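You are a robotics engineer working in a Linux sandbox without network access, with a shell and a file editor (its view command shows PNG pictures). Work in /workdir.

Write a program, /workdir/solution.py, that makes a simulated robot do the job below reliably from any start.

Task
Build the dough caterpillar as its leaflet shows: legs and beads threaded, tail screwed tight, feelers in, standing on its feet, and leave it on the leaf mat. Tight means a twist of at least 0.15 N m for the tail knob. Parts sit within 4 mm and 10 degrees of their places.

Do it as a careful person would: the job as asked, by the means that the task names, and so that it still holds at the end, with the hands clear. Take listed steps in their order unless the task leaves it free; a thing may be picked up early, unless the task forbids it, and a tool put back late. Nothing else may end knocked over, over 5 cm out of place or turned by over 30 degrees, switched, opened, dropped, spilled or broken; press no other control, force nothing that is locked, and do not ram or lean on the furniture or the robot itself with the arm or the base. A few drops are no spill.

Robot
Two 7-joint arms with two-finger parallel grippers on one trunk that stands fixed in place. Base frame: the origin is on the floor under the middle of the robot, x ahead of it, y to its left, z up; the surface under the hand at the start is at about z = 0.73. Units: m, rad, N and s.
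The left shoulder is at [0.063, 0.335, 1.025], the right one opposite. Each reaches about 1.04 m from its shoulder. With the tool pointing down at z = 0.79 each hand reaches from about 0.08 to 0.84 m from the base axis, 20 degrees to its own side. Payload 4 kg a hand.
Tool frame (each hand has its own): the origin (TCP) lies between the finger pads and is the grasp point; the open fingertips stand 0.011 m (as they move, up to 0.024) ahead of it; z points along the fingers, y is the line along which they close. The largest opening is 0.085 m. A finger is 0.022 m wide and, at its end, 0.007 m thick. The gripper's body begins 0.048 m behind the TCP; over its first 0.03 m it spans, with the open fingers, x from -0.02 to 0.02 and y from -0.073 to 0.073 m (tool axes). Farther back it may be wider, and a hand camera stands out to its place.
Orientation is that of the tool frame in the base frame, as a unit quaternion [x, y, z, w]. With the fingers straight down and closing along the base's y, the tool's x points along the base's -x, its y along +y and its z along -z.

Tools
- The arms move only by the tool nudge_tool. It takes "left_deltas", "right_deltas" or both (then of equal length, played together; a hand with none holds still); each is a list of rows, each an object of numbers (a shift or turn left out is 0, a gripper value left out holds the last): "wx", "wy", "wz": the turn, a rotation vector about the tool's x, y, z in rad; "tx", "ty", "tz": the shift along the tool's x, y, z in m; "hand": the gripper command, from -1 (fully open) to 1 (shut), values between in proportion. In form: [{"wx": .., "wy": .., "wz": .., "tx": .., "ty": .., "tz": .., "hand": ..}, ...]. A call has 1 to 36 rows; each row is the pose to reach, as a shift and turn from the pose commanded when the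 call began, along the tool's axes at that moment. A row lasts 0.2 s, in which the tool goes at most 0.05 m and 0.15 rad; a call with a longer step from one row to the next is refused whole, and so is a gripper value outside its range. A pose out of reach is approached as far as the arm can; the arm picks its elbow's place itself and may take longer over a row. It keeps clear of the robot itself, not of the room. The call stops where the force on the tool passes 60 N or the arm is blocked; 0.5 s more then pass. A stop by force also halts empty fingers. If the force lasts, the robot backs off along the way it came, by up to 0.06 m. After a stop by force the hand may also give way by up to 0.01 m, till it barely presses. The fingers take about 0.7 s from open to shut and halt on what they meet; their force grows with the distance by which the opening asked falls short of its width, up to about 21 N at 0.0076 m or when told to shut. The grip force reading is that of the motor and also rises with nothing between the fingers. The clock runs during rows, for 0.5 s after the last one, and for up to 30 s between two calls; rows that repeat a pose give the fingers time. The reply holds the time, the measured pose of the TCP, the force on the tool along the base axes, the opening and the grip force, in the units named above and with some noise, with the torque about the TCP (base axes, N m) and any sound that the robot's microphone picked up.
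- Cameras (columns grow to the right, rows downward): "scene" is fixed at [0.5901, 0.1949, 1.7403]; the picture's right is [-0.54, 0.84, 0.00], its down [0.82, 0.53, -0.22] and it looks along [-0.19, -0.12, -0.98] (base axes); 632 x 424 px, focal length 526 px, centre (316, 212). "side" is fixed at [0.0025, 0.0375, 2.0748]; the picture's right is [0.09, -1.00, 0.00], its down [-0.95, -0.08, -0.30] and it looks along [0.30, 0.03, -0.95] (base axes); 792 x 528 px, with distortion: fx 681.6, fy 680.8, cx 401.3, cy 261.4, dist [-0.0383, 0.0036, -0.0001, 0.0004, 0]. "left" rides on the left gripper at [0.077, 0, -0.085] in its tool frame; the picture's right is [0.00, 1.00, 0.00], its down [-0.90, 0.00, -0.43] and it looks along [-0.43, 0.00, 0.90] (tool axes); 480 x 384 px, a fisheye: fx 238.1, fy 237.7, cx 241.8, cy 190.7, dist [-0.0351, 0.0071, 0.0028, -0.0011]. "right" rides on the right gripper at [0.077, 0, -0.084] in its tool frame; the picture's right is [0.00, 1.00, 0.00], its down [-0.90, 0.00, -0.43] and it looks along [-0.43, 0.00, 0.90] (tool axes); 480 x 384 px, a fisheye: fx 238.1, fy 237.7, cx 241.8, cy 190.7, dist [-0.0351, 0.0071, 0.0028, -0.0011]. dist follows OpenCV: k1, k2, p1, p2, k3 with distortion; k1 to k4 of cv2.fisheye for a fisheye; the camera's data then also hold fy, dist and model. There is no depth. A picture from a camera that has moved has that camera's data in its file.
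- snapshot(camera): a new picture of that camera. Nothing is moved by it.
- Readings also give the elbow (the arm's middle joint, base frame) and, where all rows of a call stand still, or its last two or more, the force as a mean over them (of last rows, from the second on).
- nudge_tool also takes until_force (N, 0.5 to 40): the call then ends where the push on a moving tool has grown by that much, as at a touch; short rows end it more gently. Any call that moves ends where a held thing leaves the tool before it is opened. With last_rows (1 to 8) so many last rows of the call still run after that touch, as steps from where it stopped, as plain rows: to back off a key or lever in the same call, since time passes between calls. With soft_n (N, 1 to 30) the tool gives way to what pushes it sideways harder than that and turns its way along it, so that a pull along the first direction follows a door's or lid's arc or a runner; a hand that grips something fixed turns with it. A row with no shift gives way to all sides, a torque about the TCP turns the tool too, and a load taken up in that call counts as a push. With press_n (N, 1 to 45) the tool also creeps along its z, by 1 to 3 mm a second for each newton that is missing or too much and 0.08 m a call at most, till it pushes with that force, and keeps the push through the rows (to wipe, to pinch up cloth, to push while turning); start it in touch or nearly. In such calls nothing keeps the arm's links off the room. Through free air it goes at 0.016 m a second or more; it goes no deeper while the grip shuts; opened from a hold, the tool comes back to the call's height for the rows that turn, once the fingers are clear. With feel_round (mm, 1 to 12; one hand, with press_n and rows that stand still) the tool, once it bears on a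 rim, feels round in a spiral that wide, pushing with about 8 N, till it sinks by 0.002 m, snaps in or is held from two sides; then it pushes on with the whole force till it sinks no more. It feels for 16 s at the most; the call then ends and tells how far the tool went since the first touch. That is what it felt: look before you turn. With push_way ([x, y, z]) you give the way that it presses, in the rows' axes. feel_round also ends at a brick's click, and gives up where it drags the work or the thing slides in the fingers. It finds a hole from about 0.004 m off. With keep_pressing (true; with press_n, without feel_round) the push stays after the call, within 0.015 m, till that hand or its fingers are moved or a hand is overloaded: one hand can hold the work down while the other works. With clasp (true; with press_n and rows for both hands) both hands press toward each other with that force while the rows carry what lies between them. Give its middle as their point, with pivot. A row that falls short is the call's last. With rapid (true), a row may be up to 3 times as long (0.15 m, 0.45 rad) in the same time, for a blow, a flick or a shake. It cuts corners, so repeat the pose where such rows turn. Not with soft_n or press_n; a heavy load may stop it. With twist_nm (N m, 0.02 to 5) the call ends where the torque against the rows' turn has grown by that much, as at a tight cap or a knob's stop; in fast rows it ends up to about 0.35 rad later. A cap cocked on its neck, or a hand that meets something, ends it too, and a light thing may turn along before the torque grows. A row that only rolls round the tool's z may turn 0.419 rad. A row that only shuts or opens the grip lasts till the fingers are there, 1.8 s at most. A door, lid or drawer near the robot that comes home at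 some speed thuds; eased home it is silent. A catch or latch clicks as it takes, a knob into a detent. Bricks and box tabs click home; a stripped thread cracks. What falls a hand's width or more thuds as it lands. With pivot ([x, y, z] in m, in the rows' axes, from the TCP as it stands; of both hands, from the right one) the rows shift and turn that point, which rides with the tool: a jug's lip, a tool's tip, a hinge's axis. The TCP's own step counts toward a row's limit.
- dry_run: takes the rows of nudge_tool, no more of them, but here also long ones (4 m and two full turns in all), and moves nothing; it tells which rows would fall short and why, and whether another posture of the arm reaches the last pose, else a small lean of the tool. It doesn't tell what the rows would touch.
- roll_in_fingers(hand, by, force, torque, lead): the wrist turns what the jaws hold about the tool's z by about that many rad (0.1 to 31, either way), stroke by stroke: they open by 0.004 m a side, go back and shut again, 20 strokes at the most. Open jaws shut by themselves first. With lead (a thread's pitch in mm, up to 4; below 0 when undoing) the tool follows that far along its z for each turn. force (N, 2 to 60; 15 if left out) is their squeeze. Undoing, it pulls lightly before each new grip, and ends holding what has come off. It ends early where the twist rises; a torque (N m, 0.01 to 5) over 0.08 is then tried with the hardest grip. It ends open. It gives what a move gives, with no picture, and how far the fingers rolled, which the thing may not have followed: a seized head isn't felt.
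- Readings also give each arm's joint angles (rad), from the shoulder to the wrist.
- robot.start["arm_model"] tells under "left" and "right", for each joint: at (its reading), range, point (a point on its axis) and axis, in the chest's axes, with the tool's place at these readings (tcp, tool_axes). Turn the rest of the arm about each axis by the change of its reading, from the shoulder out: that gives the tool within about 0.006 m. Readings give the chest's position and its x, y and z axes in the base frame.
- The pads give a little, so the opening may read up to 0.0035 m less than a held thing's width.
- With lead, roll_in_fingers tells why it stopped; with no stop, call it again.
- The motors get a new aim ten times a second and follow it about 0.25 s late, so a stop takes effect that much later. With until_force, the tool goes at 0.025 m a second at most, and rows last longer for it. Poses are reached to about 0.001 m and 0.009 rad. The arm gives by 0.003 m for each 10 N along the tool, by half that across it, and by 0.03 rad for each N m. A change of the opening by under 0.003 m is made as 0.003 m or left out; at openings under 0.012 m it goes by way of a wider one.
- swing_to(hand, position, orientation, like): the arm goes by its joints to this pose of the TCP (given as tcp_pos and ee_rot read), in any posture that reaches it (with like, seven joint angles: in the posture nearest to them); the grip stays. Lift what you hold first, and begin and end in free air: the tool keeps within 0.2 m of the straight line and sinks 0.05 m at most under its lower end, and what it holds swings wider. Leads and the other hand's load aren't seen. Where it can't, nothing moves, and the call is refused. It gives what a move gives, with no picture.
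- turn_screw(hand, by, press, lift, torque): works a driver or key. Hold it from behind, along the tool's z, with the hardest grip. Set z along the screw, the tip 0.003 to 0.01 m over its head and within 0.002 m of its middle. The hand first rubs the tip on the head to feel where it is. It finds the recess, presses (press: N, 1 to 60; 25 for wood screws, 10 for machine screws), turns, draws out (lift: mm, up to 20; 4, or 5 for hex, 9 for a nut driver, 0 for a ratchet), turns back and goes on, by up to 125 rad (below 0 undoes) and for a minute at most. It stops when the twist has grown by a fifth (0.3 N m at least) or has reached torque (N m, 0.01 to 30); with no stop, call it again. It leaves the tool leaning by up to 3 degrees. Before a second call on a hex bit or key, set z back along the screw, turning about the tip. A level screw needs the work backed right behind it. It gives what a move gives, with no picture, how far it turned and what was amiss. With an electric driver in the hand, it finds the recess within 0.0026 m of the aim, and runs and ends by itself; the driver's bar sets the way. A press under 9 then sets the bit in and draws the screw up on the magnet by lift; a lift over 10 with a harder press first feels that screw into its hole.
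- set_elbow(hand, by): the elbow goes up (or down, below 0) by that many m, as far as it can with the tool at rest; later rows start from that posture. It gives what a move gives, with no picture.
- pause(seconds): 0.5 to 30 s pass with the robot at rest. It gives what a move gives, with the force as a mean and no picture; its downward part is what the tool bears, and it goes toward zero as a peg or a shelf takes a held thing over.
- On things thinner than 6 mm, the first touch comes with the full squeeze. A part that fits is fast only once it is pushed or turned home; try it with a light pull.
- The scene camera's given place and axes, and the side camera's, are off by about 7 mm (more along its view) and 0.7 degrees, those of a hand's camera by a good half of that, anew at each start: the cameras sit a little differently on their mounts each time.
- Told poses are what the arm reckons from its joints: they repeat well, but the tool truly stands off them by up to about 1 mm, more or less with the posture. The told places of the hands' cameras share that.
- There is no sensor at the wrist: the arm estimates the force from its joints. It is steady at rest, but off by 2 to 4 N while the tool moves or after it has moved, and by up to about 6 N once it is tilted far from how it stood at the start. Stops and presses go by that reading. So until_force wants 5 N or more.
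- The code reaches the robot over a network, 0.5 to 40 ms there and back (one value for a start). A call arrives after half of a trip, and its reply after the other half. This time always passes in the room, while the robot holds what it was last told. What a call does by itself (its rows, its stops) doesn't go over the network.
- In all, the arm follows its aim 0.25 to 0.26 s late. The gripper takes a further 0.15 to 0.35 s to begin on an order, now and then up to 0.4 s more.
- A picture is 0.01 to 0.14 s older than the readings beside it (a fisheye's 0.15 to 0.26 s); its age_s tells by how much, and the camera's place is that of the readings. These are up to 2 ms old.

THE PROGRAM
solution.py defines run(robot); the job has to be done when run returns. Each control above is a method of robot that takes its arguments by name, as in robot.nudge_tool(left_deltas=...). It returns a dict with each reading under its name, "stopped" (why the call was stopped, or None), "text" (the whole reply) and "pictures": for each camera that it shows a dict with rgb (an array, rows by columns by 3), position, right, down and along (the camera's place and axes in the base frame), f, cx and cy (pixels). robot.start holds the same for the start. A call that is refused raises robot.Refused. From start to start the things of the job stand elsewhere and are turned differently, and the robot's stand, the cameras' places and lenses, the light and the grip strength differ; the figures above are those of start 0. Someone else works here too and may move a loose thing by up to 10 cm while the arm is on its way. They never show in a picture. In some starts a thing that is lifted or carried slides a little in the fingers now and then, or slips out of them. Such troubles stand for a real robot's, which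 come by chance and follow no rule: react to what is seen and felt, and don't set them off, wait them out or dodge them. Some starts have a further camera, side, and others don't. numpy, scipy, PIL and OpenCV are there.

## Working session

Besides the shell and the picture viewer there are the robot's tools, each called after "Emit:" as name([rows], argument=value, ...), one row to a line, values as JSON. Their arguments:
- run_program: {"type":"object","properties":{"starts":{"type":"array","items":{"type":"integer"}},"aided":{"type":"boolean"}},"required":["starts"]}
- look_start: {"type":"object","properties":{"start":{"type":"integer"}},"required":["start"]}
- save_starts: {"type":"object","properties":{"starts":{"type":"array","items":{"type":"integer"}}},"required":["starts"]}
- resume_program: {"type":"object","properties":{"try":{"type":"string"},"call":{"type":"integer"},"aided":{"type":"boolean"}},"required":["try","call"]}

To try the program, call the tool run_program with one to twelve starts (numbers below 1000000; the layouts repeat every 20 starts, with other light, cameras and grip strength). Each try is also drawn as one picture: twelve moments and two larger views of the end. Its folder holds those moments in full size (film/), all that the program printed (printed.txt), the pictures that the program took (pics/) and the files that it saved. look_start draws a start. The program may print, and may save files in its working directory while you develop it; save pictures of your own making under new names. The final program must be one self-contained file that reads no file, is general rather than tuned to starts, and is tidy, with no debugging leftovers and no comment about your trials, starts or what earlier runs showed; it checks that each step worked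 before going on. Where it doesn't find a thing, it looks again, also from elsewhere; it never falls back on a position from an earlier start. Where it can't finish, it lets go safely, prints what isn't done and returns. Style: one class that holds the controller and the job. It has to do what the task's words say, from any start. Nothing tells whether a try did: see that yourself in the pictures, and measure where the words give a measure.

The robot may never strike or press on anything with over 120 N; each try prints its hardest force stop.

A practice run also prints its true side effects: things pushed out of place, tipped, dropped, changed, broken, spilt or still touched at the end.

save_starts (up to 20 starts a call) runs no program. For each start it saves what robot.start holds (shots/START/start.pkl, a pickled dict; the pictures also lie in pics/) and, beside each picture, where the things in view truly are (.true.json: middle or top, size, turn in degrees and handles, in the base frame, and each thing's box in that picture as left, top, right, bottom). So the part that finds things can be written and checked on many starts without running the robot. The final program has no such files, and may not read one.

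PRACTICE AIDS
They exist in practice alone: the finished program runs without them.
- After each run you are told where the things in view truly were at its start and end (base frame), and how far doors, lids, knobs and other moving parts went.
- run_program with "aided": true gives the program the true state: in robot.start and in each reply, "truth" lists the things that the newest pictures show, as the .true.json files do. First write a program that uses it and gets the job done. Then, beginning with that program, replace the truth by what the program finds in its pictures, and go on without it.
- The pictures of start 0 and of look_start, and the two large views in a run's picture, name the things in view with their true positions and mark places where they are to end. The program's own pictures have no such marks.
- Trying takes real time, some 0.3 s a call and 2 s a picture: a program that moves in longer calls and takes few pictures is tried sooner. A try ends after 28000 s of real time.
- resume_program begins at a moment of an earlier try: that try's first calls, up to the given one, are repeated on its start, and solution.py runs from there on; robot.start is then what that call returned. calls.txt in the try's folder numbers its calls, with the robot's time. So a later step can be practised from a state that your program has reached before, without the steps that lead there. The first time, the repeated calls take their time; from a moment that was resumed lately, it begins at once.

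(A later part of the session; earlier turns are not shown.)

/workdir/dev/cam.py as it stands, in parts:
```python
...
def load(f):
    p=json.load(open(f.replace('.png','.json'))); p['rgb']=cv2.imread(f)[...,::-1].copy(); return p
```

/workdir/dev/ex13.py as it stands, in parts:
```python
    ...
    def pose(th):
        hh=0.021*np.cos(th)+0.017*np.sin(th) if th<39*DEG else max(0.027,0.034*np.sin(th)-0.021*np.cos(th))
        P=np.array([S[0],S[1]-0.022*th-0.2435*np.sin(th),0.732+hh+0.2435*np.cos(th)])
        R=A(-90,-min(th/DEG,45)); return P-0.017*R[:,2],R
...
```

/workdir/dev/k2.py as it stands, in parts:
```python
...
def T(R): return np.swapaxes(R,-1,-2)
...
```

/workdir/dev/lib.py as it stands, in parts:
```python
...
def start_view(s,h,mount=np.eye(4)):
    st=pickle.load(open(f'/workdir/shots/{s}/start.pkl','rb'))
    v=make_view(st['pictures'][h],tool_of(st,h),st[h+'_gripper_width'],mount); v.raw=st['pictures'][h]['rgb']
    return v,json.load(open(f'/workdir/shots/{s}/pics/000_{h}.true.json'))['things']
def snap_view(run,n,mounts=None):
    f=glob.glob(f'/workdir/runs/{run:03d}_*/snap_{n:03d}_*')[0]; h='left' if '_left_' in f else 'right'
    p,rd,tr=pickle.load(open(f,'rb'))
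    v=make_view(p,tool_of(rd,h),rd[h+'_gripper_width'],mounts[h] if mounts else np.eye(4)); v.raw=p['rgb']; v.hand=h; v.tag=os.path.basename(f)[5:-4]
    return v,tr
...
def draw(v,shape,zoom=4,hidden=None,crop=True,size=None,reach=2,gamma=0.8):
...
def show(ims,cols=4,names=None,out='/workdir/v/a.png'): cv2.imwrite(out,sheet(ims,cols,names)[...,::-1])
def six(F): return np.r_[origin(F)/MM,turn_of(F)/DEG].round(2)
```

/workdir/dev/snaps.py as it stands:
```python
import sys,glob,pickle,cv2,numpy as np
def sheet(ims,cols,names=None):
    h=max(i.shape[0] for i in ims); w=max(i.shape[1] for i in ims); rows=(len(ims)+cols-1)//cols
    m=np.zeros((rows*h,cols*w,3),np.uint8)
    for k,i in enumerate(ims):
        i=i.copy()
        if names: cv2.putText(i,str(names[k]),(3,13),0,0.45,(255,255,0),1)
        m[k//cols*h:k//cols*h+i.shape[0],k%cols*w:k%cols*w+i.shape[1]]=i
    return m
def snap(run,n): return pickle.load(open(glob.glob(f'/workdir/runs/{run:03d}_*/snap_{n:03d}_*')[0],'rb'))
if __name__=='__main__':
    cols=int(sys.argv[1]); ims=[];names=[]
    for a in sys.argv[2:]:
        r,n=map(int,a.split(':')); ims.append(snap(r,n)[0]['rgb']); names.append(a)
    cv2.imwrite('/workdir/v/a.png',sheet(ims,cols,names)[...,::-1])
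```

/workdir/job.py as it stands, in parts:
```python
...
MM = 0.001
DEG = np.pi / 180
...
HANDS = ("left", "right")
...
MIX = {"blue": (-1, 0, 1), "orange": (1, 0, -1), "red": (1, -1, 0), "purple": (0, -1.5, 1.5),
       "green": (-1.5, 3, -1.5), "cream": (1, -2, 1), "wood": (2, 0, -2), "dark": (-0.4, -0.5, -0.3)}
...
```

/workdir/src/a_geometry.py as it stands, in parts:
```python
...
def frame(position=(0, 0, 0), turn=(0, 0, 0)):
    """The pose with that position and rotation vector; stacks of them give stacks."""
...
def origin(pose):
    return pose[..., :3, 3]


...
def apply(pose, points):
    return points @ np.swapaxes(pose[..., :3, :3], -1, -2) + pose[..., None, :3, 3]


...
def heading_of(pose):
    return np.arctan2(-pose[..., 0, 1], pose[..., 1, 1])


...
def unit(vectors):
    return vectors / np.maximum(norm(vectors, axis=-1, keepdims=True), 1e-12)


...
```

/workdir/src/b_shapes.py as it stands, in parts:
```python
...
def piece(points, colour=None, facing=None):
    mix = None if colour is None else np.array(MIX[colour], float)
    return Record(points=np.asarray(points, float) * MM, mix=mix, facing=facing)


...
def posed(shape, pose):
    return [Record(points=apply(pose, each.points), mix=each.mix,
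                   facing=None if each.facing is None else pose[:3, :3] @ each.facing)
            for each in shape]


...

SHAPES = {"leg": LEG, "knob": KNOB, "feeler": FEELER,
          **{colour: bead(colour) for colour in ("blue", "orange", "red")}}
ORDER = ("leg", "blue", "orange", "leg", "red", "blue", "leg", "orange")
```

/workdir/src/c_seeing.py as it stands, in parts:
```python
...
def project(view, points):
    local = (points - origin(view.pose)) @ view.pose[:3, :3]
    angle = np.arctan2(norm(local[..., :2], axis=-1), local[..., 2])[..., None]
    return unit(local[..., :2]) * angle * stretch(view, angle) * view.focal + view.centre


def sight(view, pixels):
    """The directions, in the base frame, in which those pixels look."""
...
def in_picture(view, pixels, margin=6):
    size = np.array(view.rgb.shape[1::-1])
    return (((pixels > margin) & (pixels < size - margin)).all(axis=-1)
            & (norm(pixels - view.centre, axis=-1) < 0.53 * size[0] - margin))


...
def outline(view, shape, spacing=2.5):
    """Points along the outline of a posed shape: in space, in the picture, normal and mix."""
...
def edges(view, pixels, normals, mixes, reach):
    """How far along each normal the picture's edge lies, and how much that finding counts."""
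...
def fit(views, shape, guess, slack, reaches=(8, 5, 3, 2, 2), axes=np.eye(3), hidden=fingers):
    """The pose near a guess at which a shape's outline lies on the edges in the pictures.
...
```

View /workdir/v/a.png

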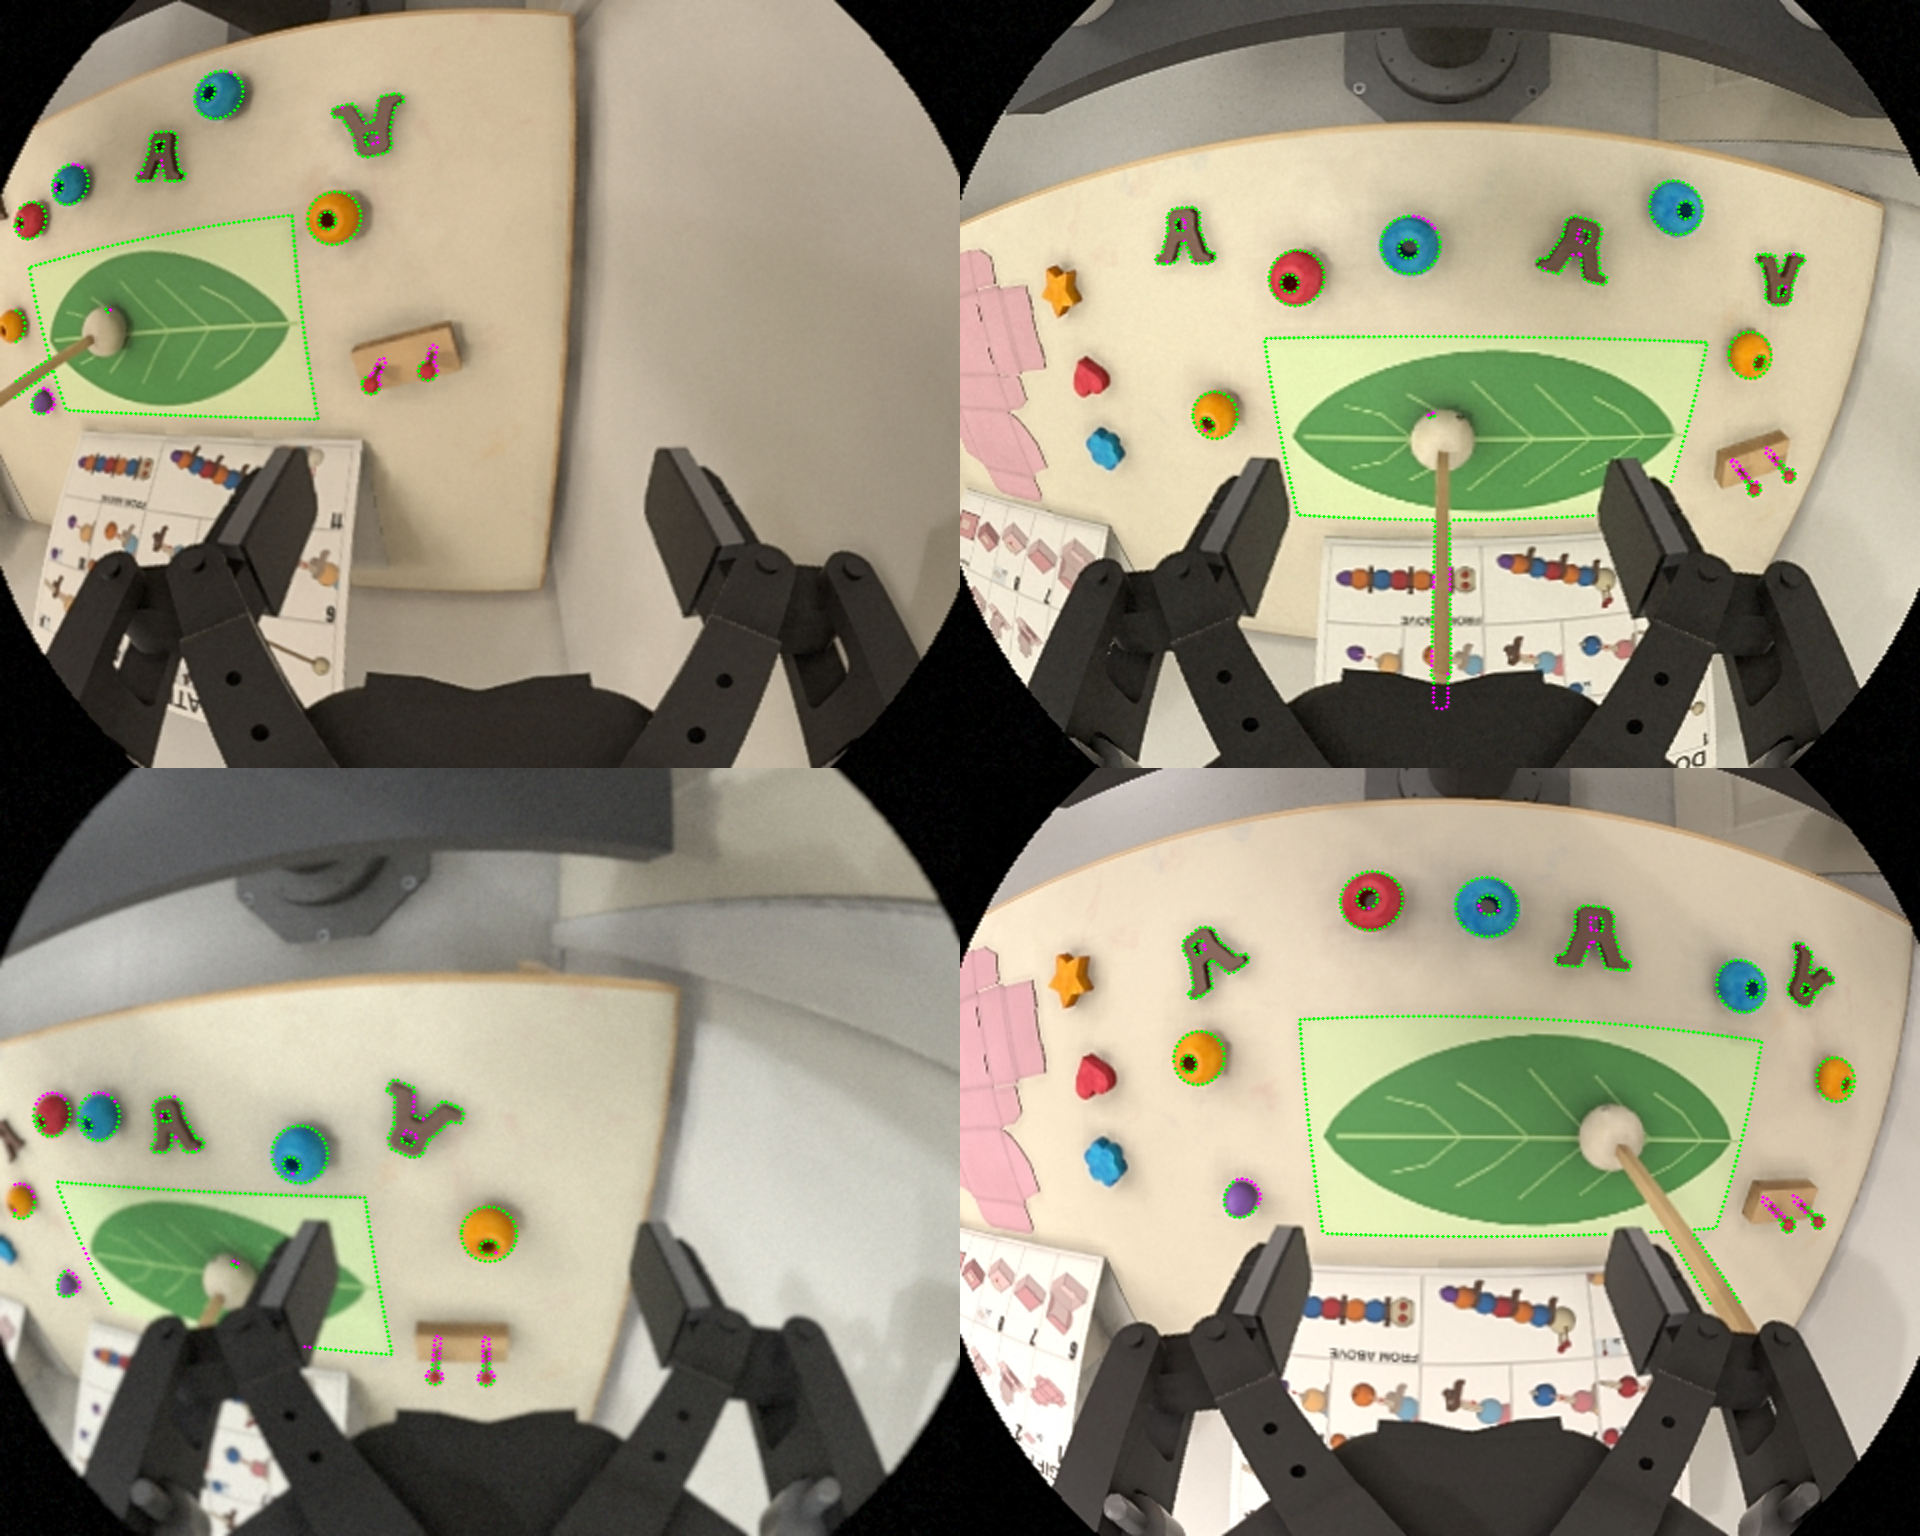

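```bash
cd /workdir && cat > v/t.py <<'E'
exec(open('dev/lib.py').read())
M=pickle.load(open('v/mount_truth.pkl','rb'))
v,tr=start_view(9,'left',M[9,'left'])
im=(255*(v.raw/255.)**0.5).astype('u1')[200:384,230:480]
z=7
im=cv2.resize(im,None,fx=z,fy=z,interpolation=cv2.INTER_CUBIC)
cv2.imwrite('v/a.png',im[...,::-1])
E
python3 v/t.py
```

```text
(no output)
```

View /workdir/v/a.png

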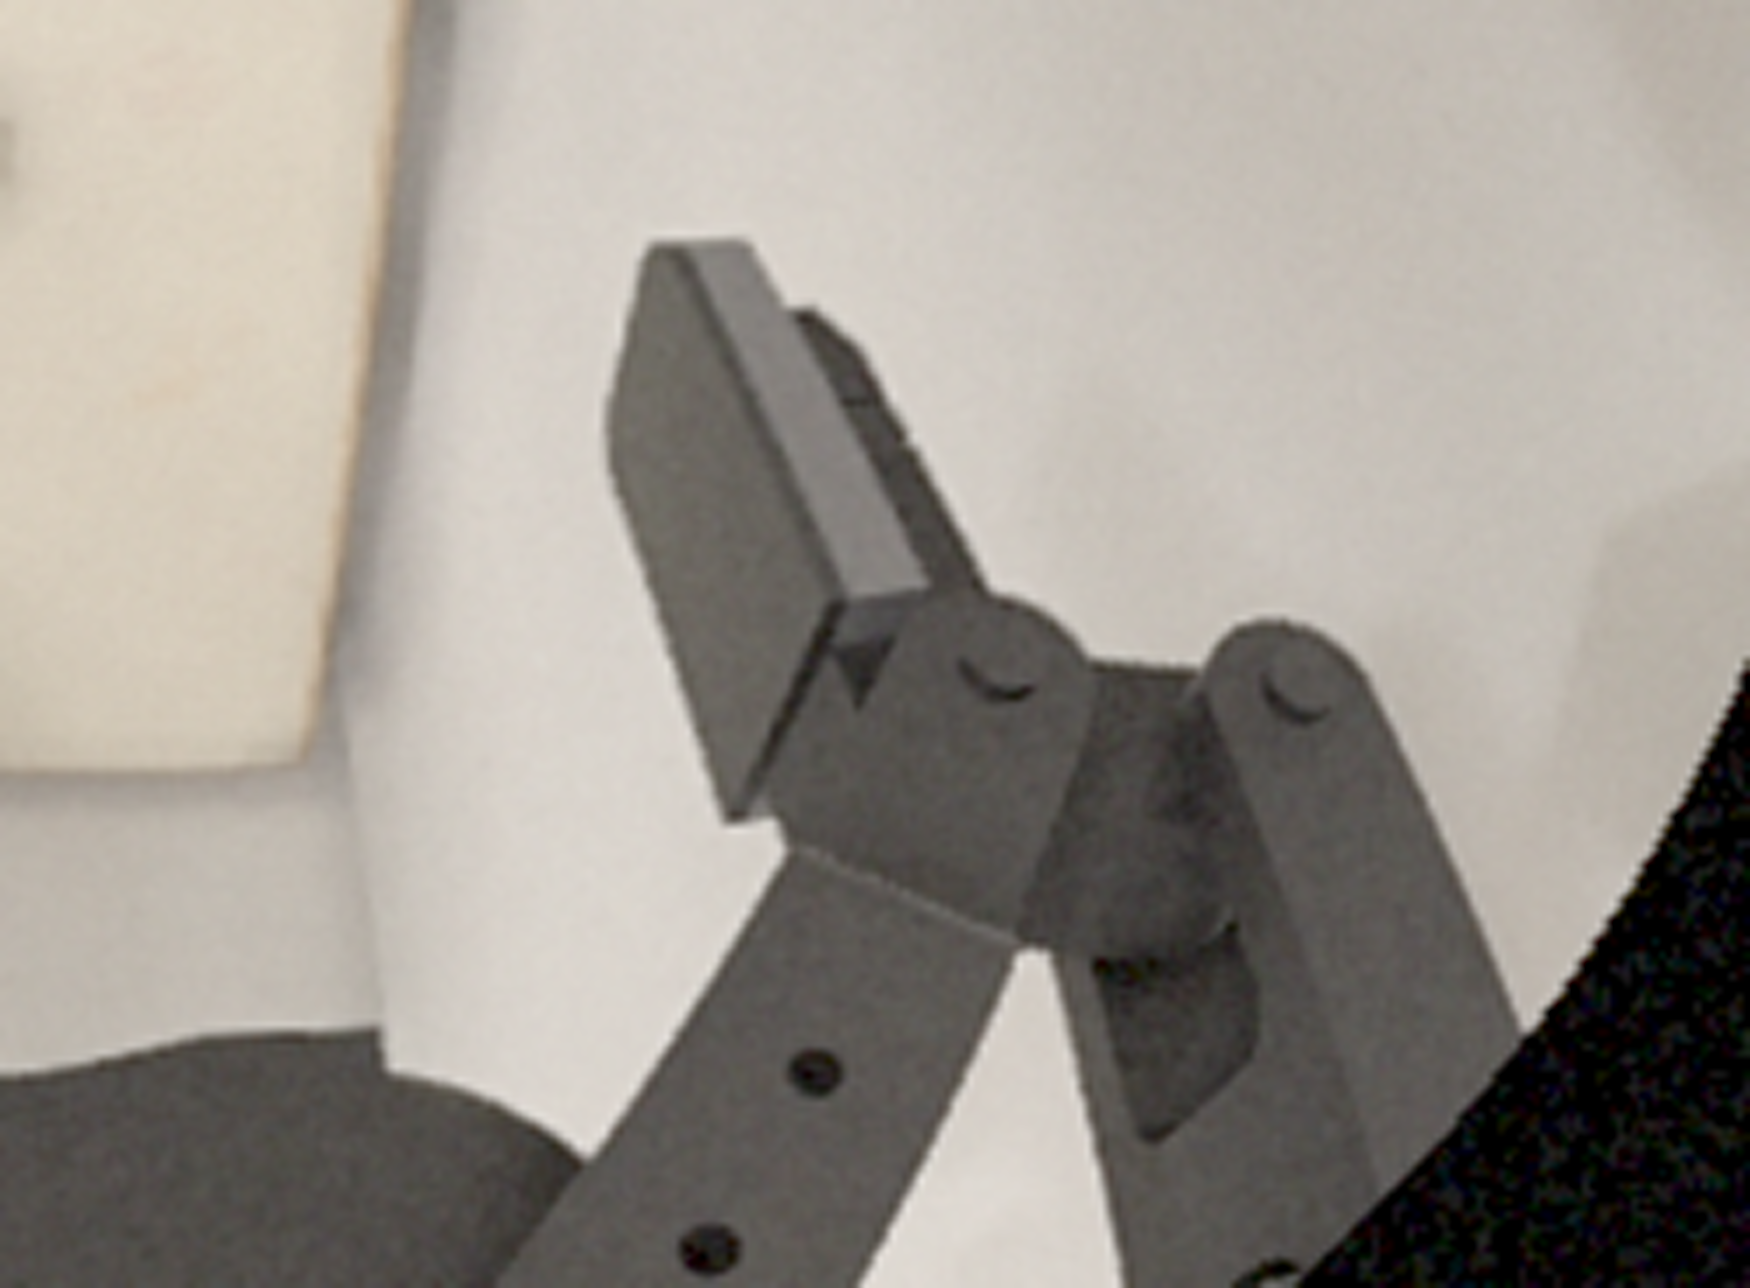

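```bash
cd /workdir && cat > dev/gripfit.py <<'E'
exec(open('dev/lib.py').read())
from scipy.optimize import least_squares
from scipy.sparse import lil_matrix
M=pickle.load(open('v/mount_truth.pkl','rb'))
v,tr=start_view(9,'left',M[9,'left'])
# chains run with the dark side on the left-hand in the picture
CH=[[(790,312,11),(748,240,11),(652,243,11),(605,425,-11),(727,822,-11)],
    [(988,592,7),(860,345,7),(815,308,7)],
    [(1088,660,13.5),(1050,615,13.5),(1000,594,13.5)],
    [(1200,668,7),(1098,660,7)],
    [(1518,1030,13.5),(1365,680,13.5),(1335,640,13.5),(1285,620,13.5),(1240,630,13.5),(1208,665,13.5)],
    [(1052,965,-13.5),(1125,1288,-13.5)],
    [(860,1288,19.5),(1015,958,19.5)],
    [(788,854,19.5),(590,1152,19.5)],
    [(578,1156,14),(490,1098,14),(392,1073,14)],
    [(378,1028,5),(215,1035,5),(90,1066,5)]]
V=[];SEG=[];cam=inv(v.tool)@v.pose
for ch in CH:
    for i,(a,b,x) in enumerate(ch):
        px=np.array([(a+.5)/7-.5+230,(b+.5)/7-.5+200]); d=v.tool[:3,:3].T@sight(v,px)
        V.append((origin(cam)+d*(x*MM-cam[0,3])/d[0])/MM)
        if i: SEG.append((len(V)-2,len(V)-1))
V=np.array(V); SEG=np.array(SEG); print(V.round(1))
V0=V.copy(); keys=list(M); views=[start_view(*k,M[k])[0] for k in keys]
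for w in views: w.base=inv(w.tool)@w.pose; w.pose=w.base
X=np.zeros((40,7))
def pts(V,seg,sh,side): return (V[SEG[seg,0]]*(1-sh[:,None])+V[SEG[seg,1]]*sh[:,None])*np.c_[np.ones(len(seg)),side,np.ones(len(seg))]*MM
for it,reach in enumerate((6,4,3,2,2,2)):
    data=[]
    for w,x in zip(views,X):
        w.pose=w.base@frame(x[:3]*MM,x[3:6]*DEG); seg=[];sh=[];side=[]
        for k,(a,b) in enumerate(SEG):
            L=norm(project(w,V[a]*MM)-project(w,V[b]*MM)); t=np.arange(1.2,L-1.1,1.5)/L
            for sd in(1,-1): seg+=[k]*len(t); sh+=list(t); side+=[sd]*len(t)
        seg,sh,side=map(np.array,(seg,sh,side)); px=project(w,pts(V,seg,sh,side)); al=unit(project(w,pts(V,seg,sh+1e-3,side))-px)
        nm=al[:,::-1]*(-1,1)*side[:,None]
        off,c=edges(w,px,nm,np.tile(MIX['dark'],(len(px),1)),reach); ok=(c>.99)&in_picture(w,px)
        data.append((seg[ok],sh[ok],side[ok],(px+nm*off[:,None])[ok],nm[ok]))
    def res(p):
        V=p[:V0.size].reshape(-1,3); X=p[V0.size:].reshape(40,7); out=[]
        for w,x,(seg,sh,side,q,nm) in zip(views,X,data):
            w.pose=w.base@frame(x[:3]*MM,x[3:6]*DEG)
            r=(((project(w,pts(V,seg,sh,side))-q)*nm).sum(1)+x[6])/0.3
            out.append(np.sign(r)*np.sqrt(np.log1p((r/(reach/2))**2))*reach/2*0.5); out.append(x/[.7,.7,.7,.12,.12,.12,.3])
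        return np.r_[np.concatenate(out),((V-V0)/[3,2,2]).ravel()]
    p=np.r_[V.ravel(),X.ravel()]; n=len(res(p)); S=lil_matrix((n,len(p)),dtype=int); S[:,:V0.size]=1; o=0
    for k,d in enumerate(data): S[o:o+len(d[0])+7,V0.size+7*k:V0.size+7*k+7]=1; o+=len(d[0])+7
    from scipy.optimize._numdiff import approx_derivative
    for j in range(4):
        r=res(p); J=approx_derivative(res,p,method='2-point',abs_step=1e-4,sparsity=S).toarray()
        p=p-np.linalg.solve(J.T@J+1e-3*np.eye(len(p)),J.T@r)*(0.6)
    V=p[:V0.size].reshape(-1,3); X=p[V0.size:].reshape(40,7); print(it,n,np.sqrt(np.mean(res(p)**2)),X.mean(0),X.std(0),flush=True)
print(V.round(2))
for k,x in zip(keys,X): print(k,x.round(2))
print(X[::2].mean(0),X[1::2].mean(0))
pickle.dump((V,CH,{k:M[k]@frame(x[:3]*MM,x[3:6]*DEG) for k,x in zip(keys,X)}),open('v/grip.pkl','wb'))
E
time python3 dev/gripfit.py
```

```text
[[ 11.   49.6  -1.7]
 [ 11.   49.3   6.7]
 [ 11.   42.    6.9]
 [-11.   44.2  12.3]
 [-11.   43.3 -27. ]
 [  7.   56.1 -25.1]
 [  7.   56.4  -1. ]
 [  7.   54.6   3.5]
 [ 13.5  55.  -36.5]
 [ 13.5  54.2 -32.9]
 [ 13.5  51.8 -30.8]
 [  7.   67.9 -34.4]
 [  7.   61.1 -32. ]
 [ 13.5  69.3 -66.8]
 [ 13.5  72.4 -42.8]
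 [ 13.5  72.1 -39.4]
 [ 13.5  69.4 -37.1]
 [ 13.5  65.9 -36.9]
 [ 13.5  62.4 -38.7]
 [-13.5  63.5 -41.8]
 [-13.5  60.4 -65.6]
 [ 19.5  29.2 -68.3]
 [ 19.5  39.7 -55.7]
 [ 19.5  31.4 -48.3]
 [ 19.5  20.5 -60.5]
 [ 14.   21.7 -58.5]
 [ 14.   18.7 -55.3]
 [ 14.   15.  -53.6]
 [  5.   16.3 -47. ]
 [  5.    8.9 -46.9]
 [  5.    3.3 -48.5]]
0 23115 0.6303955922619151 [-0.4663 -0.0226  0.0197  0.0013  0.0461 -0.0126 -0.0058] [0.5563 0.8151 0.6897 0.0962 0.0889 0.1113 0.1152]
1 23374 0.46340372523077195 [-0.5125 -0.0045  0.0049  0.0006  0.0539 -0.0329 -0.0108] [0.6363 0.8288 0.7098 0.1073 0.1049 0.1059 0.1162]
2 23538 0.37223553747704896 [-0.4959  0.0029  0.0019  0.0005  0.0481 -0.0285 -0.0142] [0.6346 0.8235 0.7097 0.1031 0.1028 0.1063 0.1187]
3 23148 0.30353845525515155 [-0.484   0.004   0.0053  0.0009  0.0446 -0.0236 -0.0109] [0.6224 0.8146 0.711  0.0959 0.0972 0.1048 0.1183]
4 23097 0.3013858226025186 [-0.4802  0.0034  0.0062  0.0009  0.0429 -0.0229 -0.0107] [0.6197 0.8137 0.7116 0.0953 0.0962 0.1045 0.1186]
5 23150 0.30114994063271605 [-0.4789  0.0032  0.0064  0.0009  0.0422 -0.023  -0.0107] [0.6196 0.8138 0.711  0.0954 0.0963 0.1049 0.1188]
[[ 11.41  48.54  -1.65]
 [ 11.3   48.59   6.21]
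 [  9.85  41.61   8.09]
 [-10.14  42.27   9.27]
 [ -9.48  41.83 -26.96]
 [  7.7   55.18 -25.14]
 [  7.46  55.31  -1.87]
 [  7.4   53.45   3.07]
 [ 11.76  56.3  -36.02]
 [ 12.86  54.52 -32.86]
 [ 12.59  52.51 -30.1 ]
 [  8.11  67.3  -35.35]
 [  7.28  60.88 -32.37]
 [ 12.62  69.6  -66.75]
 [ 12.39  73.12 -41.32]
 [ 12.41  72.5  -38.74]
 [ 12.56  70.19 -36.47]
 [ 13.07  65.74 -35.9 ]
 [ 11.43  62.27 -37.61]
 [-10.57  61.02 -41.52]
 [-10.98  58.18 -65.37]
 [ 17.87  29.34 -67.7 ]
 [ 17.49  39.95 -55.36]
 [ 17.55  31.26 -47.66]
 [ 18.13  20.68 -60.04]
 [  8.78  23.56 -56.44]
 [  8.99  20.08 -53.13]
 [  8.92  16.24 -51.16]
 [ 11.06  16.29 -49.74]
 [ 11.     7.75 -49.72]
 [ 10.83   3.78 -50.7 ]]
(0, 'left') [ 0.63  0.72  1.51  0.08 -0.16 -0.02  0.08]
(0, 'right') [-0.33 -0.14 -0.15  0.03 -0.07 -0.14  0.12]
(1, 'left') [-0.53  2.02  0.65  0.11  0.04  0.3   0.13]
(1, 'right') [-0.51 -1.53 -0.68 -0.12  0.09 -0.13  0.13]
(2, 'left') [-0.42  0.71  1.18  0.08  0.   -0.08 -0.14]
(2, 'right') [-0.79 -0.25 -0.39 -0.1  -0.01 -0.07  0.06]
(3, 'left') [ 0.17  1.24  1.13  0.13 -0.1  -0.03 -0.05]
(3, 'right') [-0.53 -0.56 -0.09 -0.05  0.11 -0.04  0.  ]
(4, 'left') [ 0.11  0.55  1.03  0.06 -0.05  0.01  0.08]
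(4, 'right') [-0.48 -0.25 -0.65 -0.04  0.14  0.09  0.1 ]
(5, 'left') [-1.24  0.05 -0.66  0.12  0.15  0.28 -0.27]
(5, 'right') [-0.97 -0.2  -0.03 -0.01  0.11 -0.    0.1 ]
(6, 'left') [-0.37  1.68  0.31  0.13  0.04 -0.   -0.18]
(6, 'right') [ 0.19 -0.83 -0.19  0.1   0.05 -0.14  0.06]
(7, 'left') [-1.86  0.63 -1.77  0.03  0.04 -0.02 -0.2 ]
(7, 'right') [-0.98 -0.47 -0.65 -0.09  0.07  0.02 -0.26]
(8, 'left') [-0.29  0.6   0.34  0.13  0.01 -0.02  0.11]
(8, 'right') [-0.95  0.32  0.31  0.06  0.08 -0.06  0.2 ]
(9, 'left') [ 0.05  0.19  0.48 -0.02 -0.11  0.14  0.07]
(9, 'right') [-1.07 -0.07 -0.45 -0.17  0.13  0.04  0.02]
(10, 'left') [ 0.63  0.57  0.9   0.1  -0.03 -0.02 -0.12]
(10, 'right') [ 0.14 -1.24 -1.1  -0.03  0.14 -0.21  0.15]
(11, 'left') [-0.14 -0.24 -0.08  0.01  0.08  0.07 -0.12]
(11, 'right') [-0.75  0.12 -0.05  0.04  0.06 -0.03  0.  ]
(12, 'left') [-0.3   0.64  0.84  0.11 -0.05 -0.03 -0.07]
(12, 'right') [-0.67 -1.26 -0.77 -0.09  0.01 -0.05 -0.01]
(13, 'left') [ 0.19 -0.09  0.57 -0.05 -0.03 -0.05 -0.13]
(13, 'right') [-0.78 -0.76 -0.45 -0.12  0.08 -0.05  0.03]
(14, 'left') [-0.    0.8   1.26  0.05 -0.08 -0.02  0.07]
(14, 'right') [-0.57 -0.83  0.16 -0.06  0.15 -0.05  0.13]
(15, 'left') [-1.16  0.09 -0.33  0.04  0.13 -0.03 -0.07]
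(15, 'right') [-1.49 -1.03 -0.45 -0.04  0.21 -0.02  0.02]
(16, 'left') [ 0.21  0.77 -0.67  0.08  0.08 -0.08 -0.04]
(16, 'right') [-1.15 -0.66 -0.36 -0.18  0.28 -0.07 -0.09]
(17, 'left') [ 0.3   1.53  0.6   0.18 -0.09  0.09 -0.02]
(17, 'right') [-0.48 -1.   -0.5  -0.13  0.09  0.07 -0.17]
(18, 'left') [ 0.16 -0.35  0.67 -0.04 -0.07 -0.09 -0.21]
(18, 'right') [-1.9  -0.5  -0.49 -0.1   0.14 -0.24  0.01]
(19, 'left') [-0.01 -0.57 -0.52 -0.19 -0.09 -0.18  0.06]
(19, 'right') [-1.24 -0.26 -0.19 -0.01  0.12 -0.02 -0.03]
[-0.1928  0.5771  0.3718  0.0568 -0.0148  0.01   -0.0501] [-0.765  -0.5706 -0.3591 -0.055   0.0993 -0.0559  0.0286]
real	0m21.090s
user	0m23.544s
sys	0m1.026s
```

```bash
cd /workdir && python3 - <<'E'
s=open('src/b_shapes.py').read()
s=s.replace('''
SHAPES = {''','''# The open gripper as its own camera sees it: pad, finger, knuckle, links and palm, in tool axes.
GRIPPER = [piece(np.multiply(corners, (1, side, 1)), "dark") for side in (1, -1) for corners in (
    [(11.4, 48.5, -1.6), (11.3, 48.6, 6.2), (9.9, 41.6, 8.1), (-10.1, 42.3, 9.3), (-9.5, 41.8, -27)],
    [(7.7, 55.2, -25.1), (7.5, 55.3, -1.9), (7.4, 53.4, 3.1)],
    [(11.8, 56.3, -36), (12.9, 54.5, -32.9), (12.6, 52.5, -30.1)],
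    [(8.1, 67.3, -35.3), (7.3, 60.9, -32.4)],
    [(12.6, 69.6, -66.7), (12.4, 73.1, -41.3), (12.4, 72.5, -38.7), (12.6, 70.2, -36.5),
     (13.1, 65.7, -35.9), (11.4, 62.3, -37.6)],
    [(-10.6, 61, -41.5), (-11, 58.2, -65.4)],
    [(17.9, 29.3, -67.7), (17.5, 40, -55.4), (17.5, 31.3, -47.7), (18.1, 20.7, -60)],
    [(8.8, 23.6, -56.4), (9, 20.1, -53.1), (8.9, 16.2, -51.2)],
    [(11.1, 16.3, -49.7), (11, 7.8, -49.7), (10.8, 3.8, -50.7)])]

SHAPES = {''')
open('src/b_shapes.py','w').write(s)
s=open('src/c_seeing.py').read()
s+='''

def find_mount(view):
    """How the camera truly sits against its told pose, from the open gripper's outline."""
    shape = posed(GRIPPER, inv(view.pose) @ view.tool)
    seen, score = fit([view], shape, view.pose, (3, 3, 6, 0.4, 0.4, 0.4),
                      (16, 12, 8, 5, 3, 2, 2, 2), view.pose[:3, :3], lambda _: [])
    return inv(seen) @ view.pose, score
'''
open('src/c_seeing.py','w').write(s)
E
cat > v/t.py <<'E'
exec(open('dev/lib.py').read())
V,CH,M=pickle.load(open('v/grip.pkl','rb')); ims=[];D=[];MM_={}
for k in M:
    v,tr=start_view(*k); m,sc=find_mount(v); d=six(inv(M[k])@m); MM_[k]=m
    e=[(apply(v.pose@m@inv(v.pose@M[k]),origin(v.pose)[None]+sight(v,np.array([[240.,200]]))*r)[0]-(origin(v.pose)+sight(v,np.array([240.,200]))*r))/MM for r in(.13,.3)]
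    print(k,round(sc,2),d,np.round(e,2).tolist()); D.append(np.r_[d,np.ravel(e)])
    if k in[(5,'left'),(4,'left'),(16,'right'),(8,'right')]:
        v.pose=v.pose@m; ims.append(draw(v,posed(GRIPPER,v.tool),2,lambda _:[]))
print(np.mean(D,0),np.std(D,0)); show(ims,2); pickle.dump(MM_,open('v/mounts.pkl','wb'))
for n in (0,1):
    v,tr=snap_view(9,n); m,sc=find_mount(v); print(v.hand,sc,six(m),six(MM_[0,v.hand]))
E
python3 v/t.py
```

```text
(0, 'left') 0.48 [ 0.06 -0.03  0.02 -0.02 -0.03  0.01] [[0.01, -0.0, -0.02], [0.05, -0.08, 0.01]]
(0, 'right') 0.52 [-0.    0.04 -0.03  0.04 -0.01 -0.01] [[-0.05, -0.01, 0.0], [-0.15, -0.03, -0.05]]
(1, 'left') 0.5 [ 0.01  0.15 -0.07  0.13  0.01  0.02] [[-0.16, 0.02, -0.0], [-0.49, 0.04, -0.18]]
(1, 'right') 0.51 [-0.03 -0.08  0.03 -0.06  0.01 -0.01] [[0.06, 0.0, 0.0], [0.2, 0.05, 0.08]]
(2, 'left') 0.5 [-0.01  0.11 -0.06  0.09  0.   -0.  ] [[-0.12, 0.0, 0.0], [-0.36, 0.02, -0.13]]
(2, 'right') 0.51 [-0.01 -0.05  0.02 -0.03 -0.01 -0.01] [[0.04, -0.02, -0.0], [0.12, -0.04, 0.04]]
(3, 'left') 0.5 [-0.01  0.09 -0.05  0.08  0.   -0.  ] [[-0.09, -0.0, 0.01], [-0.29, 0.01, -0.09]]
(3, 'right') 0.51 [-0.03  0.02 -0.02  0.02  0.02 -0.  ] [[-0.04, 0.01, 0.01], [-0.09, 0.07, -0.02]]
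(4, 'left') 0.51 [-0.01  0.03 -0.04  0.04  0.01  0.01] [[-0.06, 0.01, 0.01], [-0.15, 0.04, -0.04]]
(4, 'right') 0.51 [-0.08 -0.01 -0.   -0.    0.05  0.01] [[-0.0, 0.04, 0.0], [-0.0, 0.19, 0.0]]
(5, 'left') 0.2 [ 0.99 -3.19  4.46 -0.4  -0.26  0.36] [[-0.05, 0.33, -4.94], [0.97, -0.49, -4.39]]
(5, 'right') 0.5 [ 0.   -0.03  0.01 -0.02  0.    0.01] [[0.03, 0.01, 0.0], [0.09, 0.02, 0.03]]
(6, 'left') 0.48 [ 0.02  0.09 -0.05  0.07 -0.01  0.  ] [[-0.1, -0.01, 0.01], [-0.29, -0.04, -0.09]]
(6, 'right') 0.52 [ 0.03  0.04 -0.04  0.04 -0.01  0.  ] [[-0.06, -0.0, 0.01], [-0.16, -0.04, -0.04]]
(7, 'left') 0.51 [ 0.01  0.09 -0.06  0.08 -0.01  0.  ] [[-0.11, -0.01, 0.0], [-0.32, -0.03, -0.11]]
(7, 'right') 0.51 [-0.03 -0.13  0.05 -0.09  0.01 -0.01] [[0.08, -0.01, -0.0], [0.31, 0.01, 0.12]]
(8, 'left') 0.51 [-0.02  0.12 -0.07  0.1   0.01 -0.  ] [[-0.12, 0.01, 0.01], [-0.38, 0.04, -0.13]]
(8, 'right') 0.49 [-0.05  0.02 -0.02  0.03  0.01 -0.02] [[-0.04, -0.01, -0.0], [-0.12, 0.03, -0.04]]
(9, 'left') 0.51 [ 0.06  0.02 -0.02  0.02 -0.02  0.02] [[-0.03, 0.01, 0.01], [-0.09, -0.06, -0.02]]
(9, 'right') 0.48 [ 0.04 -0.07  0.04 -0.05 -0.01  0.01] [[0.06, 0.01, -0.01], [0.19, -0.02, 0.06]]
(10, 'left') 0.5 [ 0.01  0.09 -0.06  0.08  0.    0.02] [[-0.11, 0.02, 0.01], [-0.31, 0.03, -0.1]]
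(10, 'right') 0.5 [-0.04  0.01 -0.02  0.02  0.01 -0.01] [[-0.04, -0.0, 0.0], [-0.1, 0.04, -0.02]]
(11, 'left') 0.49 [-0.05 -0.02  0.01 -0.01  0.03 -0.  ] [[0.01, 0.01, -0.01], [0.03, 0.1, 0.01]]
(11, 'right') 0.51 [ 0.03  0.09 -0.05  0.08 -0.01  0.01] [[-0.1, -0.0, 0.0], [-0.31, -0.05, -0.11]]
(12, 'left') 0.5 [ 0.02 -0.   -0.02  0.01 -0.01  0.  ] [[-0.02, -0.01, 0.01], [-0.04, -0.04, -0.0]]
(12, 'right') 0.5 [-0.01  0.01 -0.03  0.02 -0.   -0.01] [[-0.04, -0.01, 0.01], [-0.1, -0.01, -0.02]]
(13, 'left') 0.48 [ 0.05 -0.04 -0.   -0.02 -0.03  0.01] [[0.01, -0.01, 0.01], [0.06, -0.1, 0.04]]
(13, 'right') 0.51 [ 0.   -0.03  0.01 -0.02 -0.   -0.  ] [[0.02, -0.0, 0.01], [0.08, -0.0, 0.04]]
(14, 'left') 0.5 [ 0.01  0.02 -0.01  0.02 -0.01 -0.  ] [[-0.02, -0.01, 0.01], [-0.06, -0.02, -0.01]]
(14, 'right') 0.51 [ 0.02 -0.05  0.02 -0.04 -0.01  0.01] [[0.03, 0.01, 0.0], [0.13, -0.01, 0.05]]
(15, 'left') 0.48 [-0.05  0.03 -0.02  0.03  0.02 -0.01] [[-0.04, -0.0, -0.0], [-0.13, 0.07, -0.05]]
(15, 'right') 0.5 [-0.06 -0.03  0.   -0.02  0.03 -0.01] [[0.01, 0.02, 0.0], [0.06, 0.12, 0.03]]
(16, 'left') 0.51 [ 0.07  0.06 -0.04  0.05 -0.04  0.01] [[-0.07, -0.02, 0.0], [-0.21, -0.14, -0.07]]
(16, 'right') 0.2 [ 0.89 -4.24  5.99 -0.62 -0.23  0.27] [[0.14, 0.33, -6.54], [1.77, -0.37, -5.66]]
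(17, 'left') 0.51 [ 0.04  0.17 -0.07  0.13 -0.02  0.01] [[-0.16, -0.0, -0.0], [-0.51, -0.05, -0.19]]
(17, 'right') 0.5 [-0.   -0.04  0.01 -0.02  0.01  0.  ] [[0.01, 0.01, -0.0], [0.07, 0.04, 0.03]]
(18, 'left') 0.48 [-0.02 -0.11  0.05 -0.08  0.01 -0.01] [[0.08, -0.01, -0.0], [0.3, 0.02, 0.11]]
(18, 'right') 0.5 [-0.04 -0.01  0.   -0.    0.01 -0.02] [[-0.0, -0.01, -0.0], [0.01, 0.03, 0.01]]
(19, 'left') 0.5 [ 0.05 -0.03  0.   -0.01 -0.01  0.02] [[0.0, 0.02, -0.0], [0.04, -0.03, 0.02]]
(19, 'right') 0.5 [-0.03  0.07 -0.04  0.06  0.02 -0.  ] [[-0.07, 0.0, 0.0], [-0.23, 0.05, -0.08]]
[ 0.0457 -0.1705  0.2458 -0.0068 -0.0118  0.017  -0.0282  0.0182 -0.2851 -0.0104 -0.0161 -0.2746] [0.2084 0.8243 1.1555 0.129  0.0563 0.0699 0.0657 0.0733 1.2643 0.3827 0.1121 1.1018]
left 0.40374955935401075 [0.66 6.14 6.28 0.23 0.02 0.14] [1.2  4.89 5.72 0.37 0.02 0.11]
right 0.40086000095594615 [ 0.55  0.9  -1.24 -0.11 -0.08 -0.11] [ 0.06  1.05 -0.84 -0.07 -0.02 -0.18]
```

View /workdir/v/a.png

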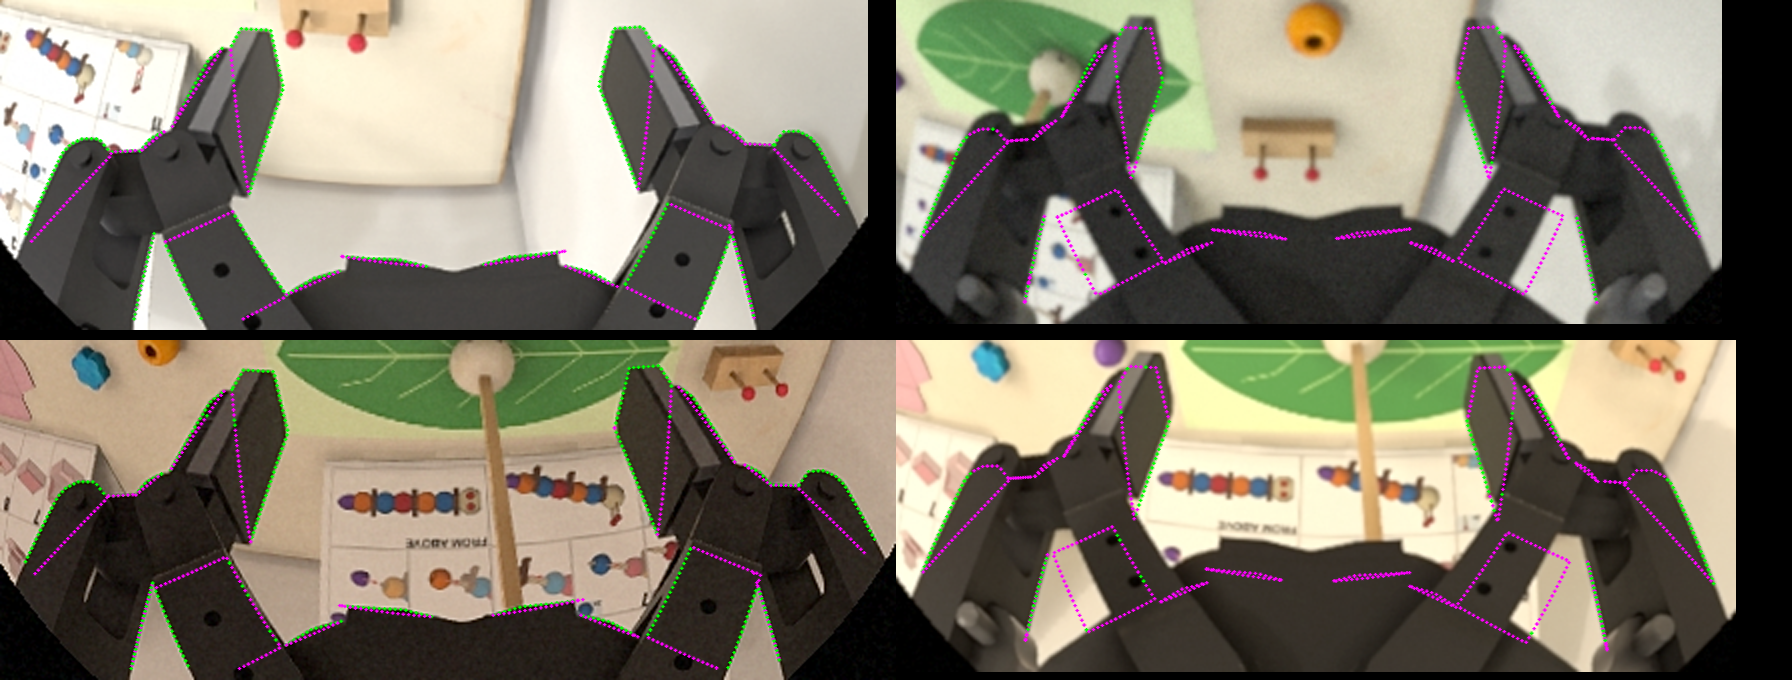

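```bash
cd /workdir && cat > v/t.py <<'E'
exec(open('dev/lib.py').read())
for h in HANDS:
  v,tr=start_view(0,h); print('start',h,six(inv(v.tool)@v.pose))
for n in range(0,79,2):
    v,tr=snap_view(9,n); print(v.tag.ljust(22),six(inv(v.tool)@v.pose),origin(v.tool),round(heading_of(v.tool)/DEG))
E
python3 v/t.py
```

```text
start left [ 76.33  -0.3  -84.85 -20.03 -19.99  88.39]
start right [ 77.1    0.09 -84.5  -20.09 -20.08  88.4 ]
000_left_park          [ 77.7    0.28 -84.8  -19.94 -19.92  88.39] [0.4001 0.2995 1.0499] -180
002_left_headnear      [ 77.64   0.37 -84.91 -19.88 -19.93  88.48] [0.4437 0.0156 1.0303] 174
004_left_headpre       [ 77.5    0.22 -84.59 -19.91 -19.95  88.46] [ 0.5236 -0.0048  0.9726] 174
006_left_headset       [ 77.63   0.75 -84.95 -19.88 -20.03  88.43] [ 0.5002 -0.0003  1.0299] -180
008_right_above        [ 76.81  -0.03 -84.69 -20.08 -19.98  88.45] [0.3355 0.1061 0.7949] -11
010_right_held         [ 77.08   0.01 -84.09 -20.01 -20.11  88.41] [0.3354 0.1062 0.8049] -11
012_right_over         [ 76.7    0.11 -84.28 -20.1  -20.04  88.43] [ 0.4866 -0.0005  1.0288] 0
014_right_low          [ 76.9    0.29 -84.47 -20.02 -20.16  88.36] [ 0.4863 -0.0004  0.8008] 0
016_right_high         [ 76.96   0.13 -84.58 -20.03 -20.    88.38] [ 0.3486 -0.0261  0.8971] -20
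018_right_pre          [ 77.04   0.13 -84.46 -20.04 -20.11  88.42] [ 0.3484 -0.0259  0.7567] -20
020_right_beside       [ 76.97   0.28 -84.54 -20.   -19.97  88.42] [0.4434 0.0099 1.0324] -10
022_right_on           [ 76.81  -0.14 -84.9  -19.98 -20.    88.37] [0.492  0.0014 0.9747] -10
024_right_after        [ 76.91   0.21 -84.59 -20.07 -20.14  88.35] [0.4179 0.0136 0.873 ] -10
026_right_above        [ 77.04   0.04 -84.29 -20.07 -20.05  88.39] [ 0.4986 -0.2121  0.7967] -45
028_right_held         [ 76.81  -0.02 -84.51 -20.08 -19.98  88.39] [ 0.4988 -0.2129  0.8066] -45
030_right_over         [ 76.8    0.09 -84.72 -19.91 -20.1   88.39] [0.4928 0.0022 1.0304] -10
032_right_low          [ 77.05  -0.03 -84.69 -20.01 -20.09  88.38] [0.4926 0.0008 0.8491] -10
034_right_high         [ 76.88  -0.09 -84.29 -19.94 -19.92  88.34] [ 0.3194 -0.2246  0.894 ] 175
036_right_pre          [ 76.78  -0.23 -84.04 -20.03 -19.95  88.31] [ 0.3202 -0.2242  0.7547] 175
038_right_beside       [ 76.83   0.05 -84.25 -19.9  -19.98  88.39] [ 0.4625 -0.0394  1.0299] -180
040_right_on           [ 77.04   0.09 -84.49 -19.93 -19.91  88.43] [0.495  0.0002 0.9845] 180
042_right_after        [ 76.74  -0.11 -84.39 -19.95 -19.88  88.39] [ 0.375  -0.0505  1.0405] 180
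044_right_above        [ 76.78  -0.09 -84.53 -20.02 -19.92  88.5 ] [ 0.3788 -0.1186  0.7998] -130
046_right_held         [ 76.94   0.39 -84.67 -19.96 -19.93  88.43] [ 0.3786 -0.1196  0.8095] -130
048_right_over         [ 76.8   -0.18 -84.32 -20.01 -19.89  88.45] [ 0.5013 -0.0009  1.0331] -130
050_right_low          [ 76.72  -0.05 -84.1  -20.   -19.88  88.37] [0.501  0.0007 0.9525] -130
052_left_high          [ 77.45  -0.64 -85.11 -19.85 -19.92  88.31] [0.3149 0.1794 0.8999] 120
054_left_pre           [ 77.73  -0.39 -84.6  -19.93 -20.    88.31] [0.3153 0.1791 0.7596] 120
056_left_beside        [ 77.76  -0.6  -84.73 -19.92 -20.05  88.33] [0.4658 0.0362 1.0353] 120
058_left_on            [ 77.42  -0.45 -84.7  -19.88 -20.02  88.33] [ 0.5012 -0.0003  0.9775] 120
060_left_after         [ 77.88  -0.54 -84.8  -19.87 -20.06  88.34] [0.3812 0.0504 1.0406] 120
062_left_above         [ 77.94   0.2  -84.76 -19.95 -19.94  88.33] [0.3826 0.3159 0.7946] -172
064_left_held          [ 77.56   0.26 -84.61 -19.9  -19.91  88.32] [0.3836 0.3158 0.805 ] -172
066_left_over          [ 76.54  -0.08 -84.6  -20.08 -20.09  88.39] [0.4938 0.0006 1.0273] 0
068_left_low           [ 76.44  -0.11 -84.5  -20.07 -20.05  88.45] [0.4944 0.0005 0.965 ] 0
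070_left_high          [ 77.43  -0.58 -84.72 -19.89 -20.05  88.4 ] [0.441  0.2831 0.9   ] 120
072_left_pre           [ 77.78  -0.36 -84.88 -19.98 -20.06  88.38] [0.4403 0.2844 0.7601] 120
074_left_beside        [ 77.54  -0.6  -84.68 -19.91 -19.95  88.38] [0.4911 0.0489 1.0356] 120
076_left_on            [ 77.73  -0.34 -84.61 -19.86 -20.03  88.43] [ 0.5012 -0.      0.9768] 120
078_left_after         [ 77.46  -0.27 -84.61 -19.86 -20.04  88.42] [0.3806 0.0501 1.0395] 120
```

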